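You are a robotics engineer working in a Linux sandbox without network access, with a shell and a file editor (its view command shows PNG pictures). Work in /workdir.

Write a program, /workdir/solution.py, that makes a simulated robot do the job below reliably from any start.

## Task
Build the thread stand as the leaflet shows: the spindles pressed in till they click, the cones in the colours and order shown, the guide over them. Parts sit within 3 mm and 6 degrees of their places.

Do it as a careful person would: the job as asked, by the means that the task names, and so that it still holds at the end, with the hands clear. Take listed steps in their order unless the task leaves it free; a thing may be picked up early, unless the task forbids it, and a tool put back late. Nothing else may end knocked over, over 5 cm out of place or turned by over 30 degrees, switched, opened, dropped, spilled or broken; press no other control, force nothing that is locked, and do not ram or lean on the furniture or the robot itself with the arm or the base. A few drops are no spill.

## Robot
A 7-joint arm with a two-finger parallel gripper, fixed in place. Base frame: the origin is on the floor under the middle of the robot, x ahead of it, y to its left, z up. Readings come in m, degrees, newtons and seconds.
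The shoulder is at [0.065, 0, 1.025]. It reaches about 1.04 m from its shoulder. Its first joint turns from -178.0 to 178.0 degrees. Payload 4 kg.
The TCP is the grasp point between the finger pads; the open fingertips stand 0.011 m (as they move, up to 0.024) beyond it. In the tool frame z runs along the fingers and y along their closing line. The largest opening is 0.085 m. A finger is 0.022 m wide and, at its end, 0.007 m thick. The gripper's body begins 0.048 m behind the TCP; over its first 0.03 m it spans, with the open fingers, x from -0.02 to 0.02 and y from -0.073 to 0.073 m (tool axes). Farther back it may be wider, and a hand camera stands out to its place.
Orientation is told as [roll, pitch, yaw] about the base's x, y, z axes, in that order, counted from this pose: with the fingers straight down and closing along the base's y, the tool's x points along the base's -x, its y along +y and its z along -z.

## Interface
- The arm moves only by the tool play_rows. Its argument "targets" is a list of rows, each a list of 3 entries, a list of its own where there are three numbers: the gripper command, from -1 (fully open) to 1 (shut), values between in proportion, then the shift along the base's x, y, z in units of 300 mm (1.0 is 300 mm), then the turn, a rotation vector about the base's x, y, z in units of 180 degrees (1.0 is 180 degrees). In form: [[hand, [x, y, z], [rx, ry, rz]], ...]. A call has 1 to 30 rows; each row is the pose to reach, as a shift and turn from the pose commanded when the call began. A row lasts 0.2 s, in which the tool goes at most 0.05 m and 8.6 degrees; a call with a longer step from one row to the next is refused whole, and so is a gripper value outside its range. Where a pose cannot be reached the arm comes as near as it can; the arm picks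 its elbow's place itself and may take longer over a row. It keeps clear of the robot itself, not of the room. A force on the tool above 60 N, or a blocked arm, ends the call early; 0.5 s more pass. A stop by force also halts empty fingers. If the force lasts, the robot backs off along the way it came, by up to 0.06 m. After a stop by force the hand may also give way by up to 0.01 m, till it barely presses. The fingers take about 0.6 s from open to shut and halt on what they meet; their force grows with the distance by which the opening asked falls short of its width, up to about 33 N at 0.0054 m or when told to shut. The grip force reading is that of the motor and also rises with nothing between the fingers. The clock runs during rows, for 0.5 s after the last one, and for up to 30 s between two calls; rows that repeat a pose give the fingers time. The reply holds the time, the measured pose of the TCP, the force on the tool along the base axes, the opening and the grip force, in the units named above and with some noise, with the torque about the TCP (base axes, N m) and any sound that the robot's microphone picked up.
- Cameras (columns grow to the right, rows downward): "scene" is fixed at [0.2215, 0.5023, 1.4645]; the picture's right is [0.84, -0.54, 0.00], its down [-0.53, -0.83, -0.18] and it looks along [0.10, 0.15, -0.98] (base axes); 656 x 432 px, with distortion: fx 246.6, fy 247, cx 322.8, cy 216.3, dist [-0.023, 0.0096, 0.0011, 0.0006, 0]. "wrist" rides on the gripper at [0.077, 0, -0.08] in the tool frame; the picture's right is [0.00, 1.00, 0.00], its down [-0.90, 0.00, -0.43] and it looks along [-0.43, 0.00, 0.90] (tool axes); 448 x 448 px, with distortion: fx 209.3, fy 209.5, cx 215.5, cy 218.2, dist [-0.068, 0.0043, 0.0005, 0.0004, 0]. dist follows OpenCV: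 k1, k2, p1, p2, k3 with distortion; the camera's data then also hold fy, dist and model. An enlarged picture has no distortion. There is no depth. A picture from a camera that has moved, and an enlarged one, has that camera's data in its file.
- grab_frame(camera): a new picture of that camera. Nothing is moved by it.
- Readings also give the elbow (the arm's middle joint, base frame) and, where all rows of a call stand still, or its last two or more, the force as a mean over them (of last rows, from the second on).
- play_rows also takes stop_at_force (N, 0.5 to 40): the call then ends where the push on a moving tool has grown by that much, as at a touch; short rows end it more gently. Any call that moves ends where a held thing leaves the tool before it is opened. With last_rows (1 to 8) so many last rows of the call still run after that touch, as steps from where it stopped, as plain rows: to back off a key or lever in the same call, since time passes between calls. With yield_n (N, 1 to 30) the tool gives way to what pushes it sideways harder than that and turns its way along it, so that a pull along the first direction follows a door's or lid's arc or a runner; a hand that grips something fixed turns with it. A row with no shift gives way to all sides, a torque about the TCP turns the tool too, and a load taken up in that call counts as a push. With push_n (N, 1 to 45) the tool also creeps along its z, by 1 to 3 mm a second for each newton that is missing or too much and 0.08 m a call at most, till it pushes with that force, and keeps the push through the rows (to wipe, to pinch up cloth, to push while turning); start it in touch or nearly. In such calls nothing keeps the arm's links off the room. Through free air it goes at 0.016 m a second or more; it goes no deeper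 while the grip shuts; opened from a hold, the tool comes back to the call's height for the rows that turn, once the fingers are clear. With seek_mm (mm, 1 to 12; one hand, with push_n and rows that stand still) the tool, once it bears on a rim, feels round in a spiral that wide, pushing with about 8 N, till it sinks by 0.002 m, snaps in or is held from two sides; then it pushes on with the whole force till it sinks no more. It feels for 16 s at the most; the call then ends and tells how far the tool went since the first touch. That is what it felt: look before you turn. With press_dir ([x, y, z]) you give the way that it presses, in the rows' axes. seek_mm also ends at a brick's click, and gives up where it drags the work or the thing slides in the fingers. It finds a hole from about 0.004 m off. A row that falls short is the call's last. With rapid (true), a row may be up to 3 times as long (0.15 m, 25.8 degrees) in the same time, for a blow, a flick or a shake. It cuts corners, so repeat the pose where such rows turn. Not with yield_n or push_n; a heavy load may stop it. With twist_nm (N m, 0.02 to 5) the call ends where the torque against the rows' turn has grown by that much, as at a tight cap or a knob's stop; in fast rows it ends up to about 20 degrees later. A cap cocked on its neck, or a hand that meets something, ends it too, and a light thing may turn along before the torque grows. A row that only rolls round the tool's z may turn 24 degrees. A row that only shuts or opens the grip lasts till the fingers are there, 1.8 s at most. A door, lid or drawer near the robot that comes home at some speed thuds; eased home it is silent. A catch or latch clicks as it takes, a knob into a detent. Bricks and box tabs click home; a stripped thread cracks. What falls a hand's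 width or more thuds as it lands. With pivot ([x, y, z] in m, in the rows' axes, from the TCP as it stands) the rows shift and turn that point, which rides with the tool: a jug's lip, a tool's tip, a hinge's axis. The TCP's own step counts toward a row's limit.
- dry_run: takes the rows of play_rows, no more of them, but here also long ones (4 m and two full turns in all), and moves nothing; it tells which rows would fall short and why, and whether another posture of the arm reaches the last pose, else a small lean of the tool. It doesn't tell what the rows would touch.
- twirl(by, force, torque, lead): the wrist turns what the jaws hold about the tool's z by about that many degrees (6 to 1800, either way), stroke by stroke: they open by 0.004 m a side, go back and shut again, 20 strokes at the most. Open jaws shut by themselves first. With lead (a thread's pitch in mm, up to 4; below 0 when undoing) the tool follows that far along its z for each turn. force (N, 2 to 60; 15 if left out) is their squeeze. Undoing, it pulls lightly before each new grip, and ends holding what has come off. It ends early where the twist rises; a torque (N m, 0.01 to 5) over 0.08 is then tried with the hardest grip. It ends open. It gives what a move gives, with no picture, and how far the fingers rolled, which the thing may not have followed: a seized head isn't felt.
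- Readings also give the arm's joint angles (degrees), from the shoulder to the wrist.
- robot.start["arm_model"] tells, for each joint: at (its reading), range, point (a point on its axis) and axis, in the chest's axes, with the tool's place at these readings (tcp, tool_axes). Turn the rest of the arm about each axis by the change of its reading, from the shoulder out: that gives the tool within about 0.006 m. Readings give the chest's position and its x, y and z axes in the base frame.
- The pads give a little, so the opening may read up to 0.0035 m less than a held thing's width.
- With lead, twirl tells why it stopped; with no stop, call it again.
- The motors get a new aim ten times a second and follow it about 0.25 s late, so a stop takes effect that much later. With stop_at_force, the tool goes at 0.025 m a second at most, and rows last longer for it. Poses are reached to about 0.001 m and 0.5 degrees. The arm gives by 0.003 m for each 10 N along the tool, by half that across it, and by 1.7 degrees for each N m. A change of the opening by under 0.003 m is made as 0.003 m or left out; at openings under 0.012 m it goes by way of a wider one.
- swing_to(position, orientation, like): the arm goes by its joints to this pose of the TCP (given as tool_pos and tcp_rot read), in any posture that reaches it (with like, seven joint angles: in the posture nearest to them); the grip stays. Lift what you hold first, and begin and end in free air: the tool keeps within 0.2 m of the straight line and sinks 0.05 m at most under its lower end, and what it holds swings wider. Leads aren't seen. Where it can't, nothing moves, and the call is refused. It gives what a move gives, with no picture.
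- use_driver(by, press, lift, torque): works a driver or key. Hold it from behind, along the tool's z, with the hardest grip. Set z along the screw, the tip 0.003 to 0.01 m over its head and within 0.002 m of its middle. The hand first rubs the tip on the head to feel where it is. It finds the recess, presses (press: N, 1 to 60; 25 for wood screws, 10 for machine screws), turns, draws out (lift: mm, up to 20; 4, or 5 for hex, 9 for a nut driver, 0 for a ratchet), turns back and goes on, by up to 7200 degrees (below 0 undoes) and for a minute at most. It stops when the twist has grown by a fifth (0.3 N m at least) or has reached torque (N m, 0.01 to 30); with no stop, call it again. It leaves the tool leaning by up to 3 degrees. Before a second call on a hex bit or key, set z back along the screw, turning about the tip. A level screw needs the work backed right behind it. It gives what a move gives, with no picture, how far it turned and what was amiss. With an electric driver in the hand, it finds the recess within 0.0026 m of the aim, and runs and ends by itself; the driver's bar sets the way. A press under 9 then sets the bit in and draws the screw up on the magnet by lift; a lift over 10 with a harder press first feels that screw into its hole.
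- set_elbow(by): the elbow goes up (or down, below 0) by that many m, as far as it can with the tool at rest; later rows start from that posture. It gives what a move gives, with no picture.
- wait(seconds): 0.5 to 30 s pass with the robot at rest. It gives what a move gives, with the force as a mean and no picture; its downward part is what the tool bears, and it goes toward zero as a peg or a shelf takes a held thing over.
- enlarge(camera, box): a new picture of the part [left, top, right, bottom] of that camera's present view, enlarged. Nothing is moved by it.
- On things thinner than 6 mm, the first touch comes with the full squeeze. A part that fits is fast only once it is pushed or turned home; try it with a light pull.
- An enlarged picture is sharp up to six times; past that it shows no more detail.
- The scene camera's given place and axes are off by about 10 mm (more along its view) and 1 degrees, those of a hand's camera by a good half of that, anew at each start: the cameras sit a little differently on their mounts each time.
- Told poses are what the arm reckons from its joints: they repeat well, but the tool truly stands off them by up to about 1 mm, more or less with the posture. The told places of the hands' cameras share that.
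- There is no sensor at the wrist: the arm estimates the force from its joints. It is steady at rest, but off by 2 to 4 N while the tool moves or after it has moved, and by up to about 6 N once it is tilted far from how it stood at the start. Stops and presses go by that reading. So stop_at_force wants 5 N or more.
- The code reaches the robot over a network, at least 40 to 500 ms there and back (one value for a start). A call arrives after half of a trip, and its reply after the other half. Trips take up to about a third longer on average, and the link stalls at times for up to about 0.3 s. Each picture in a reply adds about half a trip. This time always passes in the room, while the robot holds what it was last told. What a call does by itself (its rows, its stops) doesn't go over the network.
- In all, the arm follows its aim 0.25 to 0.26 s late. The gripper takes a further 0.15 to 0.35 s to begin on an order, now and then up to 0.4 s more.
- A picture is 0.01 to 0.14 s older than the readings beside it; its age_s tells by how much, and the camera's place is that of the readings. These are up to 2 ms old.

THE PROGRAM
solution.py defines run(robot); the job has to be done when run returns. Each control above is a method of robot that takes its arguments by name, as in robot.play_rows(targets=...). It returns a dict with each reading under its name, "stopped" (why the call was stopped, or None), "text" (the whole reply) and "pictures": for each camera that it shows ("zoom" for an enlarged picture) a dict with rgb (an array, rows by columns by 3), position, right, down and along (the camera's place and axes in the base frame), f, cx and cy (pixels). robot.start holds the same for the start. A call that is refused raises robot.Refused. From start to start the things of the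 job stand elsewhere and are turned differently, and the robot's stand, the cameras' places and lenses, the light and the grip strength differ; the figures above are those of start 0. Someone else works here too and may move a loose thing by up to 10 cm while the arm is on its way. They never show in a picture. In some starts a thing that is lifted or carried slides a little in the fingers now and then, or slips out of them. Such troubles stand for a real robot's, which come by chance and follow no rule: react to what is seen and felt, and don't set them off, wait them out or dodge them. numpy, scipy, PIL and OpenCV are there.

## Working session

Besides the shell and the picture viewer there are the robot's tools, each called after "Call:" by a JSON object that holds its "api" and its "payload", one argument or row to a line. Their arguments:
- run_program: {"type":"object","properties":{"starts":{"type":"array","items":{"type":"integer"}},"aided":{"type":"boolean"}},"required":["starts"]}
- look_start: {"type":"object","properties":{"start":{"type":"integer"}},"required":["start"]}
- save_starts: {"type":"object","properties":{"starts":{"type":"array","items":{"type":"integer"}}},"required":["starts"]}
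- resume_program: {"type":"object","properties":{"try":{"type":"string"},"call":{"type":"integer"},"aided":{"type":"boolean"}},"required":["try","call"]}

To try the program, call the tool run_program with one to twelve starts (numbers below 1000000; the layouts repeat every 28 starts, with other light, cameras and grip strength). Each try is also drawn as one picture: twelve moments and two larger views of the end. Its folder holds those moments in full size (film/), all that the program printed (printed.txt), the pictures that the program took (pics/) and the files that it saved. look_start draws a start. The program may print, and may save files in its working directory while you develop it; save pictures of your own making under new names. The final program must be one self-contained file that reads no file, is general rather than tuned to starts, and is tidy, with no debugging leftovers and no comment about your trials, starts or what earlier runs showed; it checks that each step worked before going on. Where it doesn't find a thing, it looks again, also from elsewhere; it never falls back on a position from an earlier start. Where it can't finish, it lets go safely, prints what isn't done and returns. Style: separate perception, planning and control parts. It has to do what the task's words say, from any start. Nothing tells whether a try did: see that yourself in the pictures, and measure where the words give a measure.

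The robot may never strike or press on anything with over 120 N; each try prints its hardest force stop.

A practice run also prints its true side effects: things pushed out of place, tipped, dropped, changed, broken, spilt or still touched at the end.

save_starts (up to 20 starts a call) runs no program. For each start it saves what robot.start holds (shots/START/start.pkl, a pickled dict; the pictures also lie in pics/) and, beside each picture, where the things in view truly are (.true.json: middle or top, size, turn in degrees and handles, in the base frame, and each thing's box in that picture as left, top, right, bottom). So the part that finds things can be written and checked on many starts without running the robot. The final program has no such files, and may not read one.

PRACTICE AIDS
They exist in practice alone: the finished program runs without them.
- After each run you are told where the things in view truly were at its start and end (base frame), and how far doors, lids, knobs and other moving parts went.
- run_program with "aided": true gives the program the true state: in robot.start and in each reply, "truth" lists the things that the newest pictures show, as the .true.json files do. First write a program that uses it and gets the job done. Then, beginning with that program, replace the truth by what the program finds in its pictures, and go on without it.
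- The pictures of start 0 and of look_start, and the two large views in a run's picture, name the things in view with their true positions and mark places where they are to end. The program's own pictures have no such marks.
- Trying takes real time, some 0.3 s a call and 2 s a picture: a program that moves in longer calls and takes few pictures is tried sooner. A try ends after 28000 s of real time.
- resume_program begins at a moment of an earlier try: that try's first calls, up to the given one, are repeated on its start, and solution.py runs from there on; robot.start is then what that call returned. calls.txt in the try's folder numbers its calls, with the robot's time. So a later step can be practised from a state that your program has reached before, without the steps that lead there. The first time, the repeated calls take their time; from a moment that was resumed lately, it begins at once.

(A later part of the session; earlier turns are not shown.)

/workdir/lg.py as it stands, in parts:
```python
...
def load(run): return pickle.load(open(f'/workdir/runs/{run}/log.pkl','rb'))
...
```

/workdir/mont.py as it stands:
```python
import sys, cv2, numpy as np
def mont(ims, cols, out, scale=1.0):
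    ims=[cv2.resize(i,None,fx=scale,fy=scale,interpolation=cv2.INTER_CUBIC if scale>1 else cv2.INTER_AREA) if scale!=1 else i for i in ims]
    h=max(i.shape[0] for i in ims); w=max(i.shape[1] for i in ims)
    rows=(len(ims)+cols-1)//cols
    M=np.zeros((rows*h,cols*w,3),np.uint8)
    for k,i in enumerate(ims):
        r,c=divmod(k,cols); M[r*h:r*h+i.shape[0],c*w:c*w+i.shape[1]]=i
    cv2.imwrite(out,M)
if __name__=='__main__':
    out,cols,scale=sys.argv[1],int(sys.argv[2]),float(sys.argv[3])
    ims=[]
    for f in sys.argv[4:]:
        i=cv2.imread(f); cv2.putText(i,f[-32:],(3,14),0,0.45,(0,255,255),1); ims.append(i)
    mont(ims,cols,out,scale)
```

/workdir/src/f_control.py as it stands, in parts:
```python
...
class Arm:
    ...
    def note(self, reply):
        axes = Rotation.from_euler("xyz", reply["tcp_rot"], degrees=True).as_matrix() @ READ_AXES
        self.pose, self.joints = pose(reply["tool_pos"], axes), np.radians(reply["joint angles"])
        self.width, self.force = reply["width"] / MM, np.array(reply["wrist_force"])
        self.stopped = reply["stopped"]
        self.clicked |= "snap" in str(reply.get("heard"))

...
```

```bash
cd /workdir && cat lg.py replay.py; cat dv.py | head -80
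```

```text
from dv import *
from g_job import *
def load(run): return pickle.load(open(f'/workdir/runs/{run}/log.pkl','rb'))
def tool_of(o): return pose(o['tool_pos'],Rotation.from_euler('xyz',o['tcp_rot'],degrees=True).as_matrix()@READ_AXES)
if __name__=='__main__':
    st,L=load(sys.argv[1]); a,b=int(sys.argv[2]),int(sys.argv[3]); aim=tool_of(st)
    for i,(n,kw,o,t) in enumerate(L,1):
        if n=='play_rows':
            h,d,r=kw['targets'][-1]; aim=pose(aim[:3,3]+np.array(d)*.3,turn(np.array(r)*np.pi)@aim[:3,:3])
        if a<=i<=b:
            if 'tool_pos' in o:
                T=tool_of(o)
                print(i,n[:5],'t%.1f'%o['time_s'],'r%.0f'%t,len(kw.get('targets',[])),(np.array(kw['targets'][-1][1])*300).round(1) if n=='play_rows' else '',{k:v for k,v in kw.items() if k not in('targets','position','orientation','like')} or '','p',(T[:3,3]/MM).round(1),'e',((T-aim)[:3,3]/MM).round(1),(turn_between(aim,T)/DEG).round(1),'F',np.round(o['wrist_force'],0),'w%.1f'%(o['width']*1e3),o.get('heard') or '',(o['stopped'] or '')[:int(sys.argv[4]) if len(sys.argv)>4 else 18])
            else: print(i,n,'r%.0f'%t)
        if 'tool_pos' in o and (o['stopped'] or n=='swing_to'): aim=tool_of(o)
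def state(run,call):
    d=pickle.load(open(f'/workdir/tmp/state_{run}_{call}.pkl','rb'))
    w=World(d['board'],d['base'],d['leaflet'],[Part(BYNAME[k],c,T) for k,c,T in d['parts']]); w.seats=stand_seats(d['order'])
    for s,i in zip(w.seats,d['seated']): s.part=None if i is None else w.parts[i]
    return d,w,Planner(Kinematics(d['start']),w)
def views_of(run,calls,cam):
    st,L=load(run); first=View(st['pictures']['wrist'],cam,tool_of(st),hand_shape(85)); out=[]
    for c in calls:
        w=[o['width'] for n,k,o,t in L[:c] if 'width' in o][-1]
        v=View(*L[c-1][2]['pictures'].values(),cam); v.tool=v.told@inverse(first.told)@first.tool; v.covers=[(hand_shape(int(round(w*1e3))),v.tool)]; out.append(v)
    return out
def camera_of(run):
    import re
    m=re.search(r'mount \[(.*?)\]',open(f'/workdir/runs/{run}/notes.txt').read()); return Camera(S([float(x) for x in m.group(1).split()]))
def base_of(run):
    import re
    m=re.search(r'survey base \[(.*?)\]',open(f'/workdir/runs/{run}/notes.txt').read()); return S([float(x) for x in m.group(1).split()])
"""replay a run's own solution.py against its log; stop at a call and hand back the job"""
import pickle,sys,types,numpy as np,time
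class Stop(BaseException): pass
class Replayed:
    class Refused(Exception): pass
    def __init__(s,st,L,upto): s.start=st; s.L=L; s.i=0; s.upto=upto; s.log=L[:0]
    def __getattr__(s,name):
        def call(**kw):
            if s.i>=s.upto: raise Stop
            n,k,o,t=s.L[s.i]; s.i+=1; s.log=s.L[:s.i]
            assert n==name,(s.i,n,name)
            return o
        return call
def module(run):
    m=types.ModuleType('sol'); sys.modules['sol']=m; exec(compile(open(f'/workdir/runs/{run}/solution.py').read(),'sol.py','exec'),m.__dict__); return m
def replay(run,upto,m=None):
    m=m or module(run); st,L=pickle.load(open(f'/workdir/runs/{run}/log.pkl','rb'))
    r=Replayed(st,L,upto); m._R[0]=r; job=m.Job(r)
    try: job.build()
    except Stop: pass
    return m,job,r
def dump(m,job,path):
    w=job.world; idx=lambda p:None if p is None else [q is p for q in w.parts].index(True)
    pickle.dump(dict(board=w.table,base=w.base,leaflet=w.leaflet,parts=[(p.kind.name,p.colour,p.pose) for p in w.parts],
        order=[s.colour for s in w.seats[8:12]],seated=[idx(s.part) for s in w.seats],joints=job.arm.joints,aim=job.arm.aim,mount=job.eyes.camera.mount,white=job.eyes.camera.white,
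        held=job.held and (idx(job.held.part),job.held.width,job.held.held),start={k:v for k,v in job.arm.robot.start.items()}),open(path,'wb'))
if __name__=='__main__':
    t=time.time(); m,job,r=replay(sys.argv[1],int(sys.argv[2])); dump(m,job,f'/workdir/tmp/state_{sys.argv[1]}_{sys.argv[2]}.pkl'); print(r.i,time.time()-t); print('\n'.join(m.NOTES[-3:]))
import sys,pickle,cv2,time,json,numpy as np
from d_search import *
from mont import mont
np.set_printoptions(suppress=True,linewidth=170,precision=2)
def S(x): return nudge(np.r_[np.array(x[:3])*MM,np.array(x[3:6])*DEG])
def fmt(T): 
    s=step_of(T); return np.round(np.r_[s[:3]/MM,s[3:]/DEG],2)
def overlay(v,items,scale=1.5,covers=(),hand=False):
    im=cv2.resize((255*(v.rgb[...,::-1]/255.)**0.7).astype(np.uint8),None,fx=scale,fy=scale,interpolation=cv2.INTER_CUBIC)
    px=lambda u:tuple(int(x) for x in np.round(((u+.5)*scale-.5)*16))
    for sh,T in items:
        o=Outline(v,sh,T,[c for c in covers if c[1] is not T])
        if len(o.local):
            for u,s in zip(o.pixels,o.support()): cv2.circle(im,px(u),18,(0,255,0) if s>0.4 else (0,0,255),-1,cv2.LINE_AA,4)
    if hand:
        for sh,T in v.covers:
            for p in sh.pieces:
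                if isinstance(p,Box):
                    for a,b in p.lines(None):
                        P=apply(T,a+(b-a)*np.linspace(0,1,8)[:,None])
                        if apply(inverse(v.pose),P)[:,2].min()>0.005: cv2.polylines(im,[np.array([px(u) for u in v.project(P)],np.int32)],False,(255,255,0),1,cv2.LINE_AA,4)
    return im
def oldviews(run,idx,cam):
    L=pickle.load(open(f'runs/{run}/log.pkl','rb'))
    return [View(L[i]['pic'],cam,pose(L[i]['p'],L[i]['R']),hand_shape(round(L[i]['width']*1e3))) for i in idx]
KINDS={'spindle':SPINDLES,'cone holder':HOLDERS,'mast':MASTS,'thread guide':GUIDES}
def kind_of(t):
    return CONES if 'thread cone' in t['name'] else KINDS.get(t['name'])
def true_pose(t,lean=None):
    """upright or lying (approximate)"""
    k=kind_of(t); R=turn(UP*t['yaw']*DEG)
    if t['tilt']>=45: R=R@turn(EX*-t['tilt']*DEG)
    return pose(np.array(t['centre'])-R@k.shape.middle,R)
STARTS=list(range(29))+[34,37,55,56,62]
def truths(s):
    th={}
    for c in ('scene','wrist'):
        for t in json.load(open(f'shots/{s}/pics/000_{c}.true.json'))['things']: th[(t['name'],tuple(t['centre']))]=t
    return list(th.values())
def true_base(th):
    for t in th:
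        R=turn(UP*t['yaw']*DEG)
        if 'stand base' in t['name']: return pose([*t['centre'][:2],.75],R)
    for t in th:
        R=turn(UP*t['yaw']*DEG)
        if 'board' in t['name']: return pose([*t['centre'][:2],.75],R)@pose([0,.078,0])
    sp=[t for t in th if t['name']=='spindle']; R=turn(UP*sp[0]['yaw']*DEG)
    return pose([*np.mean([t['centre'] for t in sp],0)[:2],.75],R)@pose([-.2495,-.027,0])
def survey(path):
    """start, camera, raw views, zoom views, truths"""
    st,L=pickle.load(open(path,'rb')); cam=Camera()
    A=np.diag([-1.,1,-1]); tool=pose(st['tool_pos'],Rotation.from_euler('xyz',st['tcp_rot'],degrees=True).as_matrix()@A)
    first=View(st['pictures']['wrist'],cam,tool,hand_shape(85)); raws=[];zooms=[]; th={}; w=85
    for t in st.get('truth',[]): th[(t['name'],tuple(np.round(t['centre'],2)))]=t
    for n,kw,o,_ in L:
        if 'width' in o: w=round(o['width']*1e3)
        if n in('grab_frame','enlarge') and kw['camera']=='wrist':
            v=View(*o['pictures'].values(),cam); v.tool=v.told@inverse(first.told)@first.tool; v.covers=[(hand_shape(w),v.tool)]
            (raws if n=='grab_frame' else zooms).append(v)
            for t in o.get('truth',[]): th[(t['name'],tuple(np.round(t['centre'],2)))]=t
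    return st,cam,first,raws,zooms,list(th.values())
import glob
SURVEYS=[f for f in sorted(glob.glob('/workdir/runs/01[23]_*/log.pkl')) if not f.endswith(('t5/log.pkl','t7/log.pkl'))]
def true_parts(th,views,base):
    """Parts from the truth, polished on the pictures"""
    parts=[]
    for t in th:
        k=kind_of(t)
        if k is None or any(p.kind is k and np.linalg.norm(p.middle-t['centre'])<.01 for p in parts): continue
        c=np.array(t['centre']); R=turn(UP*t['yaw']*DEG); cands=[]
        if t['tilt']<2: cands=[R]
        elif k is MASTS: cands=[R@turn(EX*90*DEG),R@turn(EY*90*DEG)]
        elif k is GUIDES: cands=[R@turn(EX*t['tilt']*DEG),R@turn(-EX*t['tilt']*DEG)]
        else: cands=[turn(heading(a*DEG)*t['tilt']*DEG) for a in np.arange(0,360,30.)]
        Ts=[pose(c-Q@k.shape.middle,Q) for Q in cands]
        Ts=sorted(Ts,key=lambda T:-support(views,k.shape,T)[0])[:2]
        sp=(1,1,1,.3,.3,.3) if t['tilt']<2 else (1.5,1.5,1.5,3,3,8 if t['tilt']>45 else 2)
        T,s=max([locate(views,k.shape,Guess(T,sp,c)) for T in Ts],key=lambda e:e[1])
        p=Part(k,t['name'].split()[0] if k is CONES else dict(KIT)[k],T); p.s=s; p.tilt=t['tilt']; parts.append(p)
    return parts
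```

```bash
cd /workdir && cut -c1-170 runs/016_start14/notes.txt | grep -v "track_base\|locate_in_hand\|is_seated\|measure_load\|relocate\|deliver done\| insert off\|take width" | head -120
```

```text
   2   stopped stopped in row 3: the arm was blocked (arm near the robot's body); the commanded pose is now the measured one
   2 repose SETBACK the arm was held up (stopped in row 3: the arm was blocked (arm near the robot's body); the commanded pose is now the measured one)
   2 survey SETBACK the arm was held up (stopped in row 3: the arm was blocked (arm near the robot's body); the commanded pose is now the measured one)
   4   stopped stopped in row 2: the arm was blocked (arm near the robot's body); the commanded pose is now the measured one
   4 repose SETBACK the arm was held up (stopped in row 2: the arm was blocked (arm near the robot's body); the commanded pose is now the measured one)
   4 survey SETBACK the arm was held up (stopped in row 2: the arm was blocked (arm near the robot's body); the commanded pose is now the measured one)
   6   stopped stopped in row 3: the arm was blocked (arm near the robot's body); the commanded pose is now the measured one
   6 repose SETBACK the arm was held up (stopped in row 3: the arm was blocked (arm near the robot's body); the commanded pose is now the measured one)
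   6 survey SETBACK the arm was held up (stopped in row 3: the arm was blocked (arm near the robot's body); the commanded pose is now the measured one)
   8   stopped stopped in row 2: the arm was blocked (arm near the robot's body); the commanded pose is now the measured one
   8 repose SETBACK the arm was held up (stopped in row 2: the arm was blocked (arm near the robot's body); the commanded pose is now the measured one)
   8 survey SETBACK the arm was held up (stopped in row 2: the arm was blocked (arm near the robot's body); the commanded pose is now the measured one)
  10   stopped stopped in row 2: the arm was blocked (arm near the robot's body); the commanded pose is now the measured one
  10 repose SETBACK the arm was held up (stopped in row 2: the arm was blocked (arm near the robot's body); the commanded pose is now the measured one)
  10 survey SETBACK the arm was held up (stopped in row 2: the arm was blocked (arm near the robot's body); the commanded pose is now the measured one)
  12   stopped stopped in row 2: the arm was blocked (arm near the robot's body); the commanded pose is now the measured one
  12 repose SETBACK the arm was held up (stopped in row 2: the arm was blocked (arm near the robot's body); the commanded pose is now the measured one)
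  12 survey SETBACK the arm was held up (stopped in row 2: the arm was blocked (arm near the robot's body); the commanded pose is now the measured one)
  15 repose [ 49.  30. -46.  63.  21.  95. -15.]
  19   find_leaflet leaflet 0.95 d[-8.9 -18.7 -0.5 0.0 0.0 1.6]
  26   find_leaflet leaflet 0.94 d[-10.8 -17.5 0.2 0.0 -0.1 0.9]
  26 survey base [252.1 534.6 750.6 -0.0 0.0 -45.0] mount [-2.8 4.3 12.3 0.3 -0.0 0.7] order ['white', 'red', 'yellow', 'blue'] stes[314.3 27.2 0.3 0.0 0.0 0.0] stes[185.
  26 plan steel spindle c0.1 o20 take[317.1 24.5 110.2 -62.4 -150.7 -9.9] leave[-108.3 -17.7 114.9 -62.4 -150.7 -9.9] 
  41 lower off [-0.2 0.2 2.0 0.3 -0.2 -0.0] F [-1.5  1.7 -0.1]  stopped in row 8: th
  42   heard snap F [-2.2, 1.7, -4.6]
  44 plan steel spindle c0.1 o20 take[274.4 25.4 110.1 -62.3 -150.7 -9.8] leave[-34.3 -17.7 114.9 -62.4 -150.7 -9.9] 
  59 lower off [0.1 -0.1 15.4 0.1 0.1 0.1] F [-1.1 -0.2 -0.6]  stopped in row 6: th
  60 insert SETBACK the steel spindle didn't find its way in
  60 deliver SETBACK the steel spindle didn't find its way in
  70 lower off [-0.2 -0.3 3.5 0.3 -0.1 0.2] F [-2.2  0.9  0.4]  stopped in row 7: th
  71   heard snap F [-2.4, 0.6, -2.3]
  73 plan steel spindle c0.1 o20 take[230.9 24.8 111.2 -62.4 -150.6 -9.8] leave[39.7 -17.7 114.9 -62.4 -150.7 -9.9] 
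  88   heard snap F [-2.2, -0.9, -3.3]
  88 lower off [0.5 0.4 1.8 0.1 0.0 -0.0] F [-2.2 -0.9 -3.3] CLICK stopped in row 8: th
  90 plan steel spindle c0.0 o20 take[185.4 23.4 110.8 -117.5 -117.6 -18.5] leave[111.0 -18.9 114.9 -117.6 -117.6 -18.6] 
 105   heard snap F [2.1, -0.3, -0.9]
 105 lower off [0.6 0.1 1.1 -0.2 -0.1 -0.2] F [ 2.1 -0.3 -0.9] CLICK stopped in row 8: th
 107 plan black cone holder c0.8 o20 take[306.3 -71.9 32.5 -40.2 -141.1 -12.2] leave[115.4 -19.6 49.5 -56.5 -136.3 -17.1] 
 120   locate_mouth spindle 0.79 d[0.9 -0.0 0.9 -0.0 0.0 -0.0]
 122 lower off [0.3 0.4 0.2 0.2 -0.1 0.2] F [-2.3 -1.2 -0.5]  stopped in row 12: t
 126 repose [ 49.  30. -47.  64.  21.  94. -15.]
 126 plan black cone holder c1.1 o20 take[208.1 -70.6 32.1 -157.5 -45.3 -47.9] leave[-112.8 -21.3 49.5 -123.0 -94.3 -37.4] 
 139   locate_mouth spindle 0.88 d[-0.2 -0.0 0.4 -0.1 -0.0 0.0]
 141 lower off [0.0 0.3 0.1 0.0 0.1 -0.1] F [-1.2 -0.7  1.5]  stopped in row 12: t
 143 plan black cone holder c1.3 o20 take[368.1 -190.3 24.2 -37.9 -128.9 -7.1] leave[-37.1 -21.5 49.5 -107.9 -107.9 -32.8] 
 156   locate_mouth spindle 0.78 d[-0.3 -0.1 0.5 -0.1 0.1 -0.0]
 158 lower off [0.3 0.1 -0.2 -0.0 -0.2 0.0] F [-1.3 -1.2  1. ]  stopped in row 12: t
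 160 plan black cone holder c1.7 o20 take[269.3 -159.4 29.9 -19.0 -144.8 -5.7] leave[36.8 -21.5 49.5 -107.9 -107.9 -32.8] 
 173   locate_mouth spindle 0.82 d[0.2 0.3 0.6 -0.1 -0.1 -0.0]
 175 lower off [0.2 0.3 -0.7 0.1 0.0 0.2] F [-1.3 -0.4 -0.2]  stopped in row 12: t
 177 plan white cone c0.0 o20 take[-325.0 -109.0 89.9 -63.3 -148.2 -11.0] leave[-108.7 -17.5 112.3 -61.7 -148.8 -10.8] 
 186 lower off [-0.4 0.6 -1.7 0.1 -0.3 0.3] F [-1.5 -0.7  0.4]  stopped in row 12: t
 188 plan yellow cone c0.1 o20 take[-253.9 -209.1 88.8 -61.5 -148.9 -10.7] leave[39.6 -17.1 112.5 -61.7 -148.8 -10.8] 
 197 lower off [0.1 0.4 -0.8 0.0 -0.2 0.1] F [-1.5 -1.3 -0.1]  stopped in row 12: t
 199 plan blue cone c0.1 o20 take[-210.9 -122.4 89.8 -49.4 -152.9 -8.6] leave[114.5 -17.6 112.9 -61.7 -148.8 -10.8] 
 208 lower off [-0.6 -0.2 -0.3 -0.0 -0.1 0.0] F [-1.6 -1.  -0.6]  stopped in row 12: t
 210 plan red cone c0.4 o20 take[-266.7 56.3 90.7 -85.4 -138.0 -15.0] leave[-34.0 -16.7 112.4 -41.5 -155.0 -7.2] 
 219 lower off [-0.4 0.7 -0.3 -0.0 -0.0 0.1] F [-2.1 -0.3  0.4]  stopped in row 12: t
 221 plan white mast c4.2 o25 take[-39.5 -100.6 30.4 -0.2 154.3 -0.0] leave[16.3 38.4 178.0 -0.0 -116.0 -0.0] 
 227 deliver SETBACK there is no place to leave the part
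 228 deliver SETBACK there is no place to leave the part
 229 deliver SETBACK there is no place to leave the part
 230 deliver SETBACK there is no place to leave the part
 234 repose [ 50.  29. -46.  64.  21.  94. -15.]
```

```bash
cd /workdir && ./py lg.py 016_start14 1 16 60 | cut -c1-200; ./py - <<'E'
from lg import *
st,L=load('016_start14')
print(st['tool_pos'],st['tcp_rot'],st['joint angles'],st['elbow'])
for i in (1,3,5,7,9,11,13,14):
    o=L[i][2]
    if 'joint angles' in o: print(i+1,o['joint angles'],o['elbow'],o['text'][:300].replace('\n',' '))
E
sed -n '/^ 221/,$p' runs/016_start14/notes.txt | cut -c1-170;  ./py lg.py 016_start14 221 234 60 | cut -c1-200
```

```text
1 grab_frame r3
2 play_ t1.9 r9 4 [ 0.   0.  65.2]  p [ -76.6  454.2 1018.4] e [  0.    0.4 -52.2] [ 0.1 -0.   0. ] F [-3.  0. -2.] w85.1  stopped in row 3: the arm was blocked (arm near the robot's 
3 grab_frame r11
4 play_ t3.6 r15 4 [ 0.   0.  57.4]  p [ -76.1  453.5 1024.8] e [  0.5  -0.7 -51. ] [ 0. -0.  0.] F [-1.  0. -1.] w85.1  stopped in row 2: the arm was blocked (arm near the robot's 
5 grab_frame r17
6 play_ t5.4 r22 4 [ 0.   0.  53.5]  p [ -76.4  453.4 1040.4] e [ -0.3  -0.1 -37.9] [ 0.1 -0.   0. ] F [-2.  0. -2.] w85.1  stopped in row 3: the arm was blocked (arm near the robot's 
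7 grab_frame r23
8 play_ t7.2 r28 4 [ 0.   0.  44.1]  p [ -75.9  453.  1045.1] e [  0.5  -0.4 -39.4] [-0.1 -0.   0. ] F [-2.  0. -0.] w85.1  stopped in row 2: the arm was blocked (arm near the robot's 
9 grab_frame r30
10 play_ t9.0 r35 3 [ 0.   0.  41.2]  p [ -75.9  453.3 1055.2] e [  0.    0.3 -31.1] [ 0. -0.  0.] F [-1.  0. -2.] w85.1  stopped in row 2: the arm was blocked (arm near the robot's 
11 grab_frame r36
12 play_ t10.8 r41 3 [ 0.   0.  35.5]  p [ -75.8  453.3 1065.2] e [  0.1   0.  -25.5] [ 0. -0.  0.] F [-3. -1. -1.] w85.1  stopped in row 2: the arm was blocked (arm near the robot's 
13 grab_frame r43
14 play_ t16.5 r57 22 [274.5   8.1  48.6]  p [ 199.1  461.2 1112.6] e [ 0.4 -0.2 -1.2] [ 0.1  0.3 -0.2] F [-2.  0. -2.] w85.1  
15 swing t19.5 r65 0   p [ 198.6  461.4 1113.3] e [-0.1 -0.  -0.5] [-0.1 -0.2  0.1] F [-1. -0. -1.] w85.1  
16 play_ t21.1 r69 5 [  3.1  -3.1 -19.4]  p [ 202.1  458.3 1094.4] e [ 0.4 -0.   0.5] [0.1 0.1 0.1] F [-2.  0. -2.] w85.1  
[-0.0766, 0.4538, 1.0054] [0.1, 0.0, 0.0] [93.9, 25.8, -19.6, 82.4, 8.8, 73.2, 65.7] [0.0531, 0.1811, 1.4039]
2 [93.7, 25.3, -20.1, 80.8, 8.8, 75.2, 65.8] [0.0541, 0.1779, 1.4059] time_s: 1.9 tool_pos: [-0.0766, 0.4542, 1.0184] tcp_rot: [0.2, 0.0, 0.0] wrist_force: [-2.6, 0.0, -1.9] wrist_torque: [0.08, -0.36, 0.02] width: 0.0851 grip_force: 0.0 joint angles: [93.7, 25.3, -20.1, 80.8, 8.8, 75.2, 65.8] elbow: [0.0541, 0.1779, 1.4059] joints allow a turn about the tool's z of: 
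4 [93.4, 25.1, -20.5, 80.0, 8.8, 76.3, 65.8] [0.0551, 0.1759, 1.4072] time_s: 3.6 tool_pos: [-0.0761, 0.4535, 1.0248] tcp_rot: [0.2, 0.0, 0.0] wrist_force: [-1.4, 0.3, -1.3] wrist_torque: [0.04, -0.22, 0.01] width: 0.0851 grip_force: 0.0 joint angles: [93.4, 25.1, -20.5, 80.0, 8.8, 76.3, 65.8] elbow: [0.0551, 0.1759, 1.4072] joints allow a turn about the tool's z of: 
6 [93.2, 24.6, -21.0, 77.9, 8.8, 78.8, 65.9] [0.0561, 0.1732, 1.4079] time_s: 5.4 tool_pos: [-0.0764, 0.4534, 1.0404] tcp_rot: [0.3, 0.0, 0.0] wrist_force: [-2.4, 0.3, -1.9] wrist_torque: [0.0, -0.44, 0.01] width: 0.0851 grip_force: 0.0 joint angles: [93.2, 24.6, -21.0, 77.9, 8.8, 78.8, 65.9] elbow: [0.0561, 0.1732, 1.4079] joints allow a turn about the tool's z of: [
8 [93.1, 24.5, -21.3, 77.2, 8.8, 79.8, 65.9] [0.0571, 0.1719, 1.4092] time_s: 7.2 tool_pos: [-0.0759, 0.453, 1.0451] tcp_rot: [0.2, 0.0, 0.0] wrist_force: [-1.7, 0.0, -0.5] wrist_torque: [0.03, -0.33, 0.0] width: 0.0851 grip_force: 0.1 joint angles: [93.1, 24.5, -21.3, 77.2, 8.8, 79.8, 65.9] elbow: [0.0571, 0.1719, 1.4092] joints allow a turn about the tool's z of: [0
10 [92.9, 24.3, -21.6, 75.7, 8.9, 81.5, 65.9] [0.0569, 0.1709, 1.409] time_s: 9.0 tool_pos: [-0.0759, 0.4533, 1.0552] tcp_rot: [0.2, 0.0, 0.0] wrist_force: [-1.1, 0.0, -1.7] wrist_torque: [0.04, -0.18, -0.04] width: 0.0851 grip_force: 0.0 joint angles: [92.9, 24.3, -21.6, 75.7, 8.9, 81.5, 65.9] elbow: [0.0569, 0.1709, 1.409] joints allow a turn about the tool's z of: 
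12 [92.8, 24.1, -22.0, 74.1, 8.9, 83.2, 66.0] [0.0579, 0.1701, 1.4099] time_s: 10.8 tool_pos: [-0.0758, 0.4533, 1.0652] tcp_rot: [0.2, 0.0, 0.0] wrist_force: [-2.8, -0.7, -0.8] wrist_torque: [0.13, -0.39, 0.02] width: 0.0851 grip_force: 0.1 joint angles: [92.8, 24.1, -22.0, 74.1, 8.9, 83.2, 66.0] elbow: [0.0579, 0.1701, 1.4099] joints allow a turn about the tool's z of
14 [75.7, 23.4, 4.7, 64.5, -2.1, 92.2, 2.3] [0.107, 0.1609, 1.4111] time_s: 16.5 tool_pos: [0.1991, 0.4612, 1.1126] tcp_rot: [-0.3, 0.0, -106.3] wrist_force: [-1.6, 0.0, -1.8] wrist_torque: [0.04, -0.25, 0.03] width: 0.0851 grip_force: 0.1 joint angles: [75.7, 23.4, 4.7, 64.5, -2.1, 92.2, 2.3] elbow: [0.107, 0.1609, 1.4111] joints allow a turn about the tool's z of:
15 [48.7, 29.7, -46.5, 63.2, 21.3, 95.1, -15.2] [0.2001, 0.1488, 1.393] time_s: 19.5 tool_pos: [0.1986, 0.4614, 1.1133] tcp_rot: [0.2, 0.0, -106.0] wrist_force: [-0.9, -0.1, -1.2] wrist_torque: [0.1, -0.25, -0.03] width: 0.0851 grip_force: 0.0 joint angles: [48.7, 29.7, -46.5, 63.2, 21.3, 95.1, -15.2] elbow: [0.2001, 0.1488, 1.393] chest position: [0.0, -0.0001, 1.0248]
 221   is_seated cone 0.98 d[-0.2 -0.4 0.1 0.1 -0.2 0.0]
 221 deliver done
 221 plan white mast c4.2 o25 take[-39.5 -100.6 30.4 -0.2 154.3 -0.0] leave[16.3 38.4 178.0 -0.0 -116.0 -0.0] 
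 224   relocate mast 0.75 d[-0.6 1.2 0.5 1.1 -1.7 0.2]
 227 take width 11.9
 227 deliver SETBACK there is no place to leave the part
 228 deliver SETBACK there is no place to leave the part
 229 deliver SETBACK there is no place to leave the part
 230 deliver SETBACK there is no place to leave the part
 234 repose [ 50.  29. -46.  64.  21.  94. -15.]
221 grab_frame r1658
222 play_ t471.9 r1683 16 [-91.7 -10.  -84.5]  p [131.1 512.5 844. ] e [ 0.9 -0.8  0.1] [-0.  -0.2 -0.2] F [-0.  0. -0.] w36.7  
223 grab_frame r1684
224 enlarge r1685
225 play_ t476.4 r1696 5 [ 20.6 -20.3 -62.8] {'stop_at_force': 7} p [151.4 492.7 781. ] e [ 0.5 -0.3 -0.1] [0.3 0.  0.1] F [-1. -0.  0.] w36.7  
226 play_ t478.0 r1702 2 [0. 0. 0.]  p [151.5 492.7 781.2] e [ 0.6 -0.3  0.1] [0.3 0.  0.1] F [-1. -0.  0.] w11.9  
227 play_ t480.6 r1713 4 [ 0.  0. 45.] {'stop_at_force': 14} p [151.3 492.9 826.4] e [ 0.4 -0.1  0.3] [-0.1 -0.   0.1] F [ 0. -0. -2.] w11.9  
228 wait t482.8 r1721 0  {'seconds': 1} p [151.3 493.  826.1] e [ 0.4 -0.  -0. ] [-0.  -0.1  0.1] F [ 0. -0. -2.] w11.9  
229 wait t485.1 r1730 0  {'seconds': 1} p [151.3 492.9 826.1] e [ 0.4 -0.1 -0. ] [-0.  -0.1  0.1] F [ 0. -0. -2.] w11.9  
230 wait t487.4 r1739 0  {'seconds': 1} p [151.4 492.9 826.1] e [ 0.5 -0.1 -0. ] [-0.  -0.1  0.1] F [ 0. -0. -2.] w11.9  
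231 play_ t490.8 r1753 5 [  0.    0.  -75.5] {'stop_at_force': 7} p [151.3 492.5 780.9] e [ 0.4 -0.5 30.3] [-0.1 -0.1  0.1] F [-1. -1.  0.] w11.9  stopped in row 4: the force on the tool changed by as
232 play_ t493.0 r1759 7 [-21.9  21.8  62.8]  p [129.3 514.1 843.4] e [-0.1 -0.2 -0.3] [-0. -0. -0.] F [ 0. -2. -1.] w25.2  
233 play_ t495.0 r1764 7 [  0.    0.  160.3]  p [ 129.5  513.9 1004.6] e [ 0.1 -0.4  0.6] [-0. -0. -0.] F [-1. -1. -2.] w25.2  
234 swing t498.1 r1773 0   p [ 192.   462.8 1110.9] e [ 62.6 -51.5 106.9] [ 26.8   7.  -59.2] F [-0. -0. -1.] w25.2  
```

```bash
cd /workdir && cut -c1-150 runs/016_start6/notes.txt | grep -v "track_base\|is_seated\|relocate\|deliver\| insert off\|take width" | head -150
```

```text
   3 repose [ 40.  29. -45.  67.  20.  91. -15.]
   7   find_leaflet leaflet 0.97 d[-29.2 -18.7 0.2 -0.1 -0.0 -0.0]
  14   find_leaflet leaflet 0.93 d[-29.7 -18.9 0.7 0.1 0.1 0.1]
  14 survey base [358.8 571.4 749.8 -0.0 0.0 -44.8] mount [0.7 -0.8 3.2 -0.3 -0.1 0.0] order ['white', 'red', 'yellow', 'blue'] stes[314.0 26.5 0.3 0.
  14 plan steel spindle c0.1 o20 take[316.7 23.7 110.1 -62.4 -150.7 -9.9] leave[-108.3 -17.7 114.9 -62.4 -150.7 -9.9] 
  23   locate_in_hand spindle 0.61 d[0.7 -0.5 1.2 0.0 -0.4 0.1]
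  23   locate_in_hand spindle 0.62 d[1.4 -0.5 -0.0 0.0 -0.1 0.1]
  23 measure_load 1.7 w7.9
  27   locate_in_hand spindle 0.71 d[0.5 -0.1 -1.0 0.1 0.2 0.0]
  27   locate_in_hand spindle 0.71 d[0.1 -0.1 -0.1 0.1 0.1 0.0]
  27 measure_load 0.1 w7.9
  29 lower off [-0.3 -0.0 1.9 -0.0 0.1 0.3] F [-2.6 -0.9  0.6]  stopped in row 8: th
  30   heard snap F [-1.4, -2.6, 3.3]
  32 plan steel spindle c0.2 o20 take[273.8 24.9 110.5 -62.4 -150.7 -9.9] leave[-35.1 -18.3 114.9 -82.0 -142.0 -13.0] 
  41   locate_in_hand spindle 0.59 d[0.7 -0.5 1.3 0.1 -0.8 0.1]
  41   locate_in_hand spindle 0.64 d[1.4 -0.6 -0.0 0.1 -0.3 0.1]
  41 measure_load 2.0 w7.9
  45   locate_in_hand spindle 0.71 d[0.6 -0.1 -1.1 0.1 0.3 0.0]
  45   locate_in_hand spindle 0.70 d[0.1 -0.2 -0.0 0.1 0.2 0.0]
  45 measure_load 0.3 w7.9
  47 lower off [0.0 0.3 3.0 -0.1 -0.1 0.2] F [-2.7  0.4  3. ]  stopped in row 8: th
  48   heard snap F [-1.7, 0.4, 1.3]
  50 plan steel spindle c0.2 o20 take[230.6 24.7 111.2 -62.4 -150.6 -9.9] leave[38.9 -18.3 114.9 -82.0 -142.0 -13.0] 
  59   locate_in_hand spindle 0.63 d[0.9 -0.6 1.1 0.1 -0.5 0.1]
  59   locate_in_hand spindle 0.64 d[1.5 -0.5 -0.0 0.1 -0.2 0.1]
  59 measure_load 2.0 w7.9
  63   locate_in_hand spindle 0.66 d[0.5 -0.1 -0.9 0.1 0.2 0.0]
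  63   locate_in_hand spindle 0.65 d[0.1 -0.1 -0.0 0.1 0.1 0.0]
  63 measure_load 0.2 w7.9
  65 lower off [0.4 0.6 13.2 -0.2 -0.0 0.2] F [-2.   1.3 -0.3]  stopped in row 7: th
  66 insert SETBACK the steel spindle didn't find its way in
  70   locate_in_hand spindle 0.63 d[0.2 0.1 -1.0 -0.1 -0.3 -0.0]
  70   locate_in_hand spindle 0.63 d[-0.2 0.1 -0.0 -0.1 -0.5 -0.0]
  70 measure_load 0.7 w7.9
  74   locate_in_hand spindle 0.64 d[0.4 -0.0 -0.8 0.1 0.2 0.0]
  74   locate_in_hand spindle 0.65 d[0.1 -0.1 -0.0 0.1 0.1 0.0]
  74 measure_load 0.2 w7.9
  76 lower off [-0.5 0.0 12.6 0.1 -0.1 0.0] F [-0.4  1.5  0.8]  stopped in row 7: th
  78 lower off [-0.6 -0.5 12.8 0.1 -0.1 0.0] F [-1.3  0.8  1.9]  stopped in row 7: th
  80 lower off [0.6 -0.2 12.7 0.1 -0.1 0.0] F [-0.8  1.4  4. ]  stopped in row 7: th
  82 lower off [0.2 -1.2 12.4 0.0 -0.2 -0.0] F [-1.6  1.5  0.5]  stopped in row 7: th
  84   heard snap F [0.7, -1.7, 2.4]
  84 lower off [0.8 -1.0 -0.1 0.1 -0.3 -0.1] F [ 0.7 -1.7  2.4] CLICK stopped in row 8: th
  86 plan steel spindle c0.0 o20 take[185.3 23.4 109.8 -117.5 -117.5 -18.6] leave[111.0 -18.9 114.9 -117.6 -117.6 -18.6] 
  95   locate_in_hand spindle 0.51 d[0.6 -0.5 1.1 -0.0 -0.1 0.1]
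  95   locate_in_hand spindle 0.56 d[3.1 -0.9 -4.5 0.2 0.7 0.1]
  95   locate_in_hand spindle 0.53 d[1.2 -0.5 0.0 0.0 0.1 0.1]
  95 measure_load 1.3 w7.9
  99   locate_in_hand spindle 0.61 d[0.4 -0.2 -0.5 0.2 0.2 0.0]
  99   locate_in_hand spindle 0.60 d[0.2 -0.2 -0.0 0.2 0.1 0.0]
  99 measure_load 0.3 w7.9
 101 lower off [1.0 0.1 13.1 -0.0 0.1 0.2] F [ 0.  -0.7  0.4]  stopped in row 7: th
 102 insert SETBACK the steel spindle didn't find its way in
 106   locate_in_hand spindle 0.55 d[0.3 -0.2 -1.5 0.1 -0.7 0.0]
 106   locate_in_hand spindle 0.56 d[1.1 -0.4 -3.3 0.2 -0.5 0.0]
 106   locate_in_hand spindle 0.56 d[-0.3 -0.3 -0.0 0.2 -0.9 0.0]
 106 measure_load 1.4 w7.9
 110   locate_in_hand spindle 0.63 d[0.2 -0.2 -0.3 0.1 0.1 0.0]
 110   locate_in_hand spindle 0.63 d[0.1 -0.1 -0.0 0.1 0.0 0.0]
 110 measure_load 0.2 w7.9
 112 lower off [0.1 0.5 13.5 -0.3 -0.2 -0.0] F [-2.1 -1.2  3.4]  stopped in row 7: th
 114 lower off [0.4 0.4 13.3 0.0 0.0 -0.0] F [-0.2  1.2  2.2]  stopped in row 7: th
 116 lower off [0.1 -0.3 13.5 0.1 -0.0 -0.0] F [-1.8  1.2  3.5]  stopped in row 7: th
 118 lower off [0.6 0.2 13.5 0.1 -0.0 -0.0] F [-2.7  0.9  3.5]  stopped in row 6: th
 120 lower off [0.9 0.0 1.5 0.0 0.0 -0.0] F [-1.  -0.3  1.6]  stopped in row 8: th
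 121   heard snap F [-1.1, 0.2, 0.0]
 123 plan black cone holder c0.5 o20 take[216.8 -72.8 28.9 -59.9 -135.0 -18.3] leave[115.3 -19.4 49.5 -56.5 -136.2 -17.3] 
 132   locate_in_hand cone holder 0.82 d[0.8 -0.6 0.4 0.2 -0.2 0.1]
 132   locate_in_hand cone holder 0.82 d[0.8 -0.5 0.0 0.2 -0.2 0.1]
 132 measure_load 1.1 w33.1
 136   locate_in_hand cone holder 0.89 d[0.0 0.0 0.7 0.1 0.1 -0.0]
 136   locate_in_hand cone holder 0.87 d[0.1 0.1 0.1 -0.1 0.2 -0.0]
 136 measure_load 0.3 w33.1
 136   locate_mouth spindle 0.74 d[0.3 -0.2 0.6 0.1 -0.0 0.0]
 138 lower off [-0.2 -0.1 92.7 -0.0 0.2 -0.1] F [-1.8 -0.2 -0.6]  stopped in row 7: th
 139 insert SETBACK the black cone holder didn't find its way in
 143   locate_in_hand cone holder 0.84 d[-0.1 -0.1 0.3 0.2 -0.2 0.0]
 143   locate_in_hand cone holder 0.84 d[-0.1 -0.1 0.1 0.1 -0.1 0.0]
 143 measure_load 0.2 w33.1
 147   locate_in_hand cone holder 0.89 d[-0.0 0.1 0.5 0.0 0.0 -0.0]
 147   locate_in_hand cone holder 0.87 d[0.0 0.1 0.1 -0.1 0.1 -0.0]
 147 measure_load 0.2 w33.1
 147   locate_mouth spindle 0.74 d[-0.6 0.2 -1.5 -0.0 0.1 -0.0]
 149 lower off [-0.2 0.2 94.8 -0.1 0.1 0.1] F [-2.4  1.3  1.1]  stopped in row 7: th
 151 lower off [0.4 0.6 96.6 -0.0 0.1 0.1] F [-1.5  1.4  1.2]  stopped in row 7: th
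 153 lower off [0.9 0.8 96.7 -0.0 0.1 0.1] F [-2.2  1.   1. ]  stopped in row 7: th
 155 lower off [0.4 0.6 96.8 -0.0 0.1 0.1] F [-0.2 -0.3  1.2]  stopped in row 7: th
 157 lower off [0.9 -0.1 94.3 -0.1 0.1 0.1] F [-3.2  0.4  0.3]  stopped in row 7: th
 159 lower off [-0.3 0.4 -0.5 0.1 -0.1 0.1] F [-0.4  2.6  0.8]  stopped in row 12: t
 162 repose [ 40.  30. -47.  64.  22.  95. -16.]
 162 plan black cone holder c0.6 o20 take[309.9 -58.2 31.3 -155.2 -49.7 -47.1] leave[-115.8 -19.4 49.5 -148.6 -61.4 -45.1] 
 171   locate_in_hand cone holder 0.80 d[1.4 -0.5 -0.2 -0.1 -0.2 0.1]
 171   locate_in_hand cone holder 0.80 d[1.4 -0.5 -0.0 -0.1 -0.3 0.1]
 171 measure_load 1.7 w31.9
 175   locate_in_hand cone holder 0.80 d[0.1 -0.0 0.3 0.0 0.2 0.0]
 175   locate_in_hand cone holder 0.81 d[0.1 -0.0 0.0 -0.0 0.2 0.0]
 175 measure_load 0.2 w31.9
 175   locate_mouth spindle 0.89 d[0.6 -0.4 1.2 0.0 0.2 -0.0]
 177 lower off [-0.7 0.1 -0.8 0.1 0.0 -0.1] F [-2.5  0.8  4.4]  stopped in row 12: t
 179 plan black cone holder c1.3 o20 take[356.9 -207.3 23.3 -92.6 -110.8 -9.3] leave[-37.3 -20.3 50.1 -111.5 -111.4 -27.7] 
 188   locate_in_hand cone holder 0.86 d[0.7 -0.5 1.6 -0.2 -0.2 0.1]
 188   locate_in_hand cone holder 0.83 d[1.1 -0.6 0.1 -0.1 0.3 0.1]
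 188 measure_load 1.3 w33.1
 192   locate_in_hand cone holder 0.87 d[-0.4 -0.0 1.3 -0.2 -0.3 0.0]
 192   locate_in_hand cone holder 0.84 d[-0.1 -0.0 0.3 0.0 -0.3 0.0]
 192 measure_load 0.5 w33.1
 192   locate_mouth spindle 0.80 d[0.3 -0.4 0.8 0.0 0.0 -0.0]
 194 lower off [-1.0 0.1 93.5 0.0 0.0 0.0] F [-2.5 -1.1  1. ]  stopped in row 7: th
 195 insert SETBACK the black cone holder didn't find its way in
 199   locate_in_hand cone holder 0.85 d[-0.2 0.0 1.0 -0.1 -0.2 -0.0]
 199   locate_in_hand cone holder 0.83 d[-0.0 0.0 0.1 -0.1 0.1 -0.0]
 199 measure_load 0.2 w33.1
 203   locate_in_hand cone holder 0.87 d[-0.2 -0.0 0.9 -0.0 -0.1 0.0]
 203   locate_in_hand cone holder 0.85 d[-0.1 0.0 0.2 0.1 -0.1 -0.0]
 203 measure_load 0.3 w33.1
 203   locate_mouth spindle 0.82 d[-0.4 -0.1 0.1 0.0 0.1 0.0]
 205 lower off [-0.5 -0.3 -1.0 0.0 0.1 0.3] F [-2.6  1.7  1. ]  stopped in row 12: t
 207 plan black cone holder c1.6 o20 take[187.2 -173.0 29.3 -32.0 -142.8 -9.8] leave[36.8 -21.3 49.5 -107.9 -107.8 -32.9] 
 216   locate_in_hand cone holder 0.86 d[0.6 -0.5 0.2 -0.1 -0.1 0.1]
 216   locate_in_hand cone holder 0.86 d[0.6 -0.5 -0.0 -0.1 -0.1 0.1]
 216 measure_load 0.9 w32.4
 220   locate_in_hand cone holder 0.89 d[0.1 -0.0 0.7 0.0 0.3 0.0]
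 220   locate_in_hand cone holder 0.89 d[0.2 -0.0 0.1 0.1 0.3 0.0]
 220 measure_load 0.3 w32.4
 220   locate_mouth spindle 0.88 d[0.1 -0.3 -0.0 -0.0 0.2 -0.0]
 222 lower off [-1.4 0.2 94.0 -0.1 -0.2 -0.0] F [-1.2  0.   1. ]  stopped in row 7: th
 223 insert SETBACK the black cone holder didn't find its way in
 227   locate_in_hand cone holder 0.87 d[-0.2 0.0 -0.0 -0.1 -0.3 -0.0]
 227   locate_in_hand cone holder 0.86 d[-0.2 0.0 -0.1 -0.1 -0.3 -0.0]
 227 measure_load 0.3 w32.4
 231   locate_in_hand cone holder 0.89 d[0.1 0.0 0.5 0.0 0.3 -0.0]
 231   locate_in_hand cone holder 0.89 d[0.1 0.0 0.1 -0.0 0.2 -0.0]
 231 measure_load 0.2 w32.4
 231   locate_mouth spindle 0.87 d[-0.2 -0.1 0.1 0.0 -0.1 -0.0]
 233 lower off [-0.6 -0.0 93.7 -0.1 -0.0 0.0] F [-2.8 -0.1  1.6]  stopped in row 7: th
 235 lower off [-0.3 0.5 95.8 -0.0 0.0 0.1] F [-1.7  1.5  2.2]  stopped in row 7: th
 237 lower off [-0.4 0.5 95.9 -0.1 -0.0 0.0] F [-4.4 -0.4  3.1]  stopped in row 7: th
 239 lower off [0.6 0.3 95.3 0.0 -0.1 0.0] F [-0.1  0.9  1.1]  stopped in row 7: th
 241 lower off [0.2 -0.2 -1.0 0.1 -0.0 0.1] F [-1.8 -0.3  2.4]  stopped in row 12: t
 243 plan blue cone c0.1 o20 take[-222.8 -52.9 89.0 -81.2 -140.0 -14.3] leave[112.7 -18.3 111.0 -81.0 -140.2 -14.2] 
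 250   locate_in_hand cone 0.84 d[0.7 -0.7 1.0 -0.1 0.5 0.1]
 250   locate_in_hand cone 0.85 d[1.0 -0.7 0.2 -0.0 0.7 0.1]
 250 measure_load 1.5 w41.3
 252 lower off [-0.6 0.3 0.6 0.4 0.0 0.1] F [-3.5  2.9  1.4]  stopped in row 12: t
 254 plan white cone c0.1 o20 take[-283.0 -190.0 96.8 -41.7 -154.8 -7.4] leave[-107.0 -17.3 113.1 -41.5 -154.8 -7.3] 
 261   locate_in_hand cone 0.75 d[0.4 -0.5 -4.4 0.0 0.6 0.1]
 261 measure_load 4.8 w38.4
 263 lower off [0.3 -0.2 -0.9 0.2 -0.1 -0.1] F [-1.8  0.9  1.4]  stopped in row 12: t
 265 plan yellow cone c0.1 o20 take[-206.9 -168.6 87.3 -41.7 -154.8 -7.4] leave[40.2 -17.2 112.0 -41.5 -154.8 -7.3] 
 272   locate_in_hand cone 0.84 d[0.1 -0.5 1.2 -0.1 0.3 0.1]
```

```bash
cd /workdir && ./py - <<'E'
from lg import *
st,L=load('016_start6')
for c in (62,63,64,65):
    n,k,o,t=L[c-1]; print(c,n,[x for x in o if x not in('text','pictures','truth')][:4],len(o.get('truth',[])))
for t in L[62][2]['truth']: print(t)
print({k:v for k,v in L[62][2]['pictures']['zoom'].items() if k!='rgb'})
E
sed -n '/^  50 plan/,/^  66 /p' runs/016_start6/notes.txt | cut -c1-150; sed -n '/^ 274 /,$p' runs/016_start6/notes.txt | cut -c1-200 | grep -v "track_base\|locate_in"
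```

```text
62 play_rows ['stopped', 'time_s', 'tool_pos', 'tcp_rot'] 16
63 enlarge ['stopped', '4.70 times; it has an f, cx and cy of its own'] 16
64 play_rows ['stopped', 'time_s', 'tool_pos', 'tcp_rot'] 16
65 play_rows ['stopped', 'time_s', 'tool_pos', 'tcp_rot'] 16
{'name': 'cone holder', 'centre': [0.365, 0.322, 0.77], 'size': [0.06, 0.06, 0.04], 'yaw': -176.0, 'tilt': 0, 'foot_top_z': [0.75, 0.79]}
{'name': 'white thread cone', 'centre': [0.021, 0.639, 0.805], 'size': [0.056, 0.053, 0.11], 'yaw': -147.0, 'tilt': 0, 'foot_top_z': [0.75, 0.86]}
{'name': 'cone holder', 'centre': [0.463, 0.181, 0.768], 'size': [0.06, 0.06, 0.04], 'yaw': -22.0, 'tilt': 17, 'foot_top_z': [0.737, 0.798]}
{'name': 'red thread cone', 'centre': [0.259, 0.883, 0.761], 'size': [0.056, 0.053, 0.11], 'yaw': -44.0, 'tilt': 97, 'foot_top_z': [0.728, 0.794]}
{'name': 'cone holder', 'centre': [0.459, 0.372, 0.77], 'size': [0.06, 0.06, 0.04], 'yaw': -45.0, 'tilt': 0, 'foot_top_z': [0.75, 0.79]}
{'name': 'yellow thread cone', 'centre': [0.09, 0.6, 0.805], 'size': [0.056, 0.053, 0.11], 'yaw': -45.0, 'tilt': 0, 'foot_top_z': [0.75, 0.86]}
{'name': 'cone holder', 'centre': [0.542, 0.308, 0.77], 'size': [0.06, 0.06, 0.04], 'yaw': 169.0, 'tilt': 0, 'foot_top_z': [0.75, 0.79]}
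{'name': 'blue thread cone', 'centre': [0.162, 0.693, 0.805], 'size': [0.056, 0.053, 0.11], 'yaw': -128.0, 'tilt': 0, 'foot_top_z': [0.75, 0.86]}
{'name': 'mast', 'centre': [0.293, 0.505, 0.764], 'size': [0.012, 0.012, 0.24], 'yaw': -132.0, 'tilt': 90, 'foot_top_z': [0.758, 0.77]}
{'name': 'thread guide', 'centre': [0.223, 0.441, 0.757], 'size': [0.25, 0.071, 0.028], 'yaw': 136.0, 'tilt': 21, 'foot_top_z': [0.731, 0.783]}
{'name': 'spindle', 'centre': [0.508, 0.458, 0.805], 'size': [0.008, 0.008, 0.11], 'yaw': -45.0, 'tilt': 0, 'foot_top_z': [0.75, 0.86]}
{'name': 'spindle', 'centre': [0.354, 0.535, 0.835], 'size': [0.008, 0.008, 0.11], 'yaw': -45.0, 'tilt': 0, 'foot_top_z': [0.78, 0.89]}
{'name': 'spindle', 'centre': [0.321, 0.586, 0.81], 'size': [0.008, 0.008, 0.11], 'yaw': -45.0, 'tilt': 0, 'foot_top_z': [0.755, 0.865]}
{'name': 'spindle', 'centre': [0.268, 0.638, 0.81], 'size': [0.008, 0.008, 0.11], 'yaw': -45.0, 'tilt': 0, 'foot_top_z': [0.755, 0.865]}
{'name': 'thread stand base', 'centre': [0.358, 0.57, 0.773], 'size': [0.31, 0.11, 0.046], 'yaw': -45.0, 'tilt': 0, 'foot_top_z': [0.75, 0.796]}
{'name': 'thread stand job board', 'centre': [0.302, 0.515, 0.758], 'size': [0.68, 0.28, 0.036], 'yaw': -45.0, 'tilt': 0, 'foot_top_z': [0.74, 0.776]}
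{'position': array([0.35, 0.58, 0.99]), 'right': array([ 1.,  0., -0.]), 'down': array([ 0.  , -0.99,  0.13]), 'along': array([-0.  , -0.13, -0.99]), 'f': 983.1, 'cx': 178.3, 'cy': 53.0, 'age_s': 0.041}
  50 plan steel spindle c0.2 o20 take[230.6 24.7 111.2 -62.4 -150.6 -9.9] leave[38.9 -18.3 114.9 -82.0 -142.0 -13.0] 
  53   relocate spindle 0.67 d[-0.4 0.2 0.1 0.8 -0.1 0.0]
  56 take width 7.9
  59   locate_in_hand spindle 0.63 d[0.9 -0.6 1.1 0.1 -0.5 0.1]
  59   locate_in_hand spindle 0.64 d[1.5 -0.5 -0.0 0.1 -0.2 0.1]
  59 measure_load 2.0 w7.9
  59   track_base base 0.88 d[-1.0 0.5 -0.5 -0.0 -0.0 0.1]
  63   locate_in_hand spindle 0.66 d[0.5 -0.1 -0.9 0.1 0.2 0.0]
  63   locate_in_hand spindle 0.65 d[0.1 -0.1 -0.0 0.1 0.1 0.0]
  63 measure_load 0.2 w7.9
  63   track_base base 0.96 d[0.8 -0.1 1.0 -0.0 -0.0 0.0]
  65 lower off [0.4 0.6 13.2 -0.2 -0.0 0.2] F [-2.   1.3 -0.3]  stopped in row 7: th
  66 insert SETBACK the steel spindle didn't find its way in
 274 lower off [0.3 0.7 -0.1 -0.0 -0.1 -0.1] F [-1.  -1.2  2.3]  stopped in row 12: t
 274 insert off [0.3 0.7 -0.1 -0.0 -0.1 -0.1] F [-1.  -1.2  2.3] 
 276   is_seated cone 0.97 d[0.2 1.4 1.2 -0.1 -0.1 0.0]
 276 deliver done
 276 plan red cone c11.7 o25 take[-297.9 132.2 23.7 -102.4 -92.3 -24.9] leave[227.6 -136.0 31.0 -168.7 0.1 -62.7] PARK
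 277 take SETBACK the arm was held up (out of reach)
 277 plan red cone c11.7 o25 take[-297.9 132.2 23.7 -102.4 -92.3 -24.9] leave[227.6 -136.0 31.0 -168.7 0.1 -62.7] PARK
 278 take SETBACK the arm was held up (out of reach)
 278 plan red cone c11.7 o25 take[-297.9 132.2 23.7 -102.4 -92.3 -24.9] leave[227.6 -136.0 31.0 -168.7 0.1 -62.7] PARK
 279 take SETBACK the arm was held up (out of reach)
 279 plan red cone c11.7 o25 take[-297.9 132.2 23.7 -102.4 -92.3 -24.9] leave[227.6 -136.0 31.0 -168.7 0.1 -62.7] PARK
 280   stopped stopped in row 2: the arm was blocked (hand on something outside); the commanded pose is now the measured one
 280 take SETBACK the arm was held up (stopped in row 2: the arm was blocked (hand on something outside); the commanded pose is now the measured one)
 280 plan red cone c11.7 o25 take[-297.9 132.2 23.7 -102.4 -92.3 -24.9] leave[227.6 -136.0 31.0 -168.7 0.1 -62.7] PARK
 281 take SETBACK the arm was held up (out of reach)
 282 repose SETBACK the arm was held up (out of reach)
```

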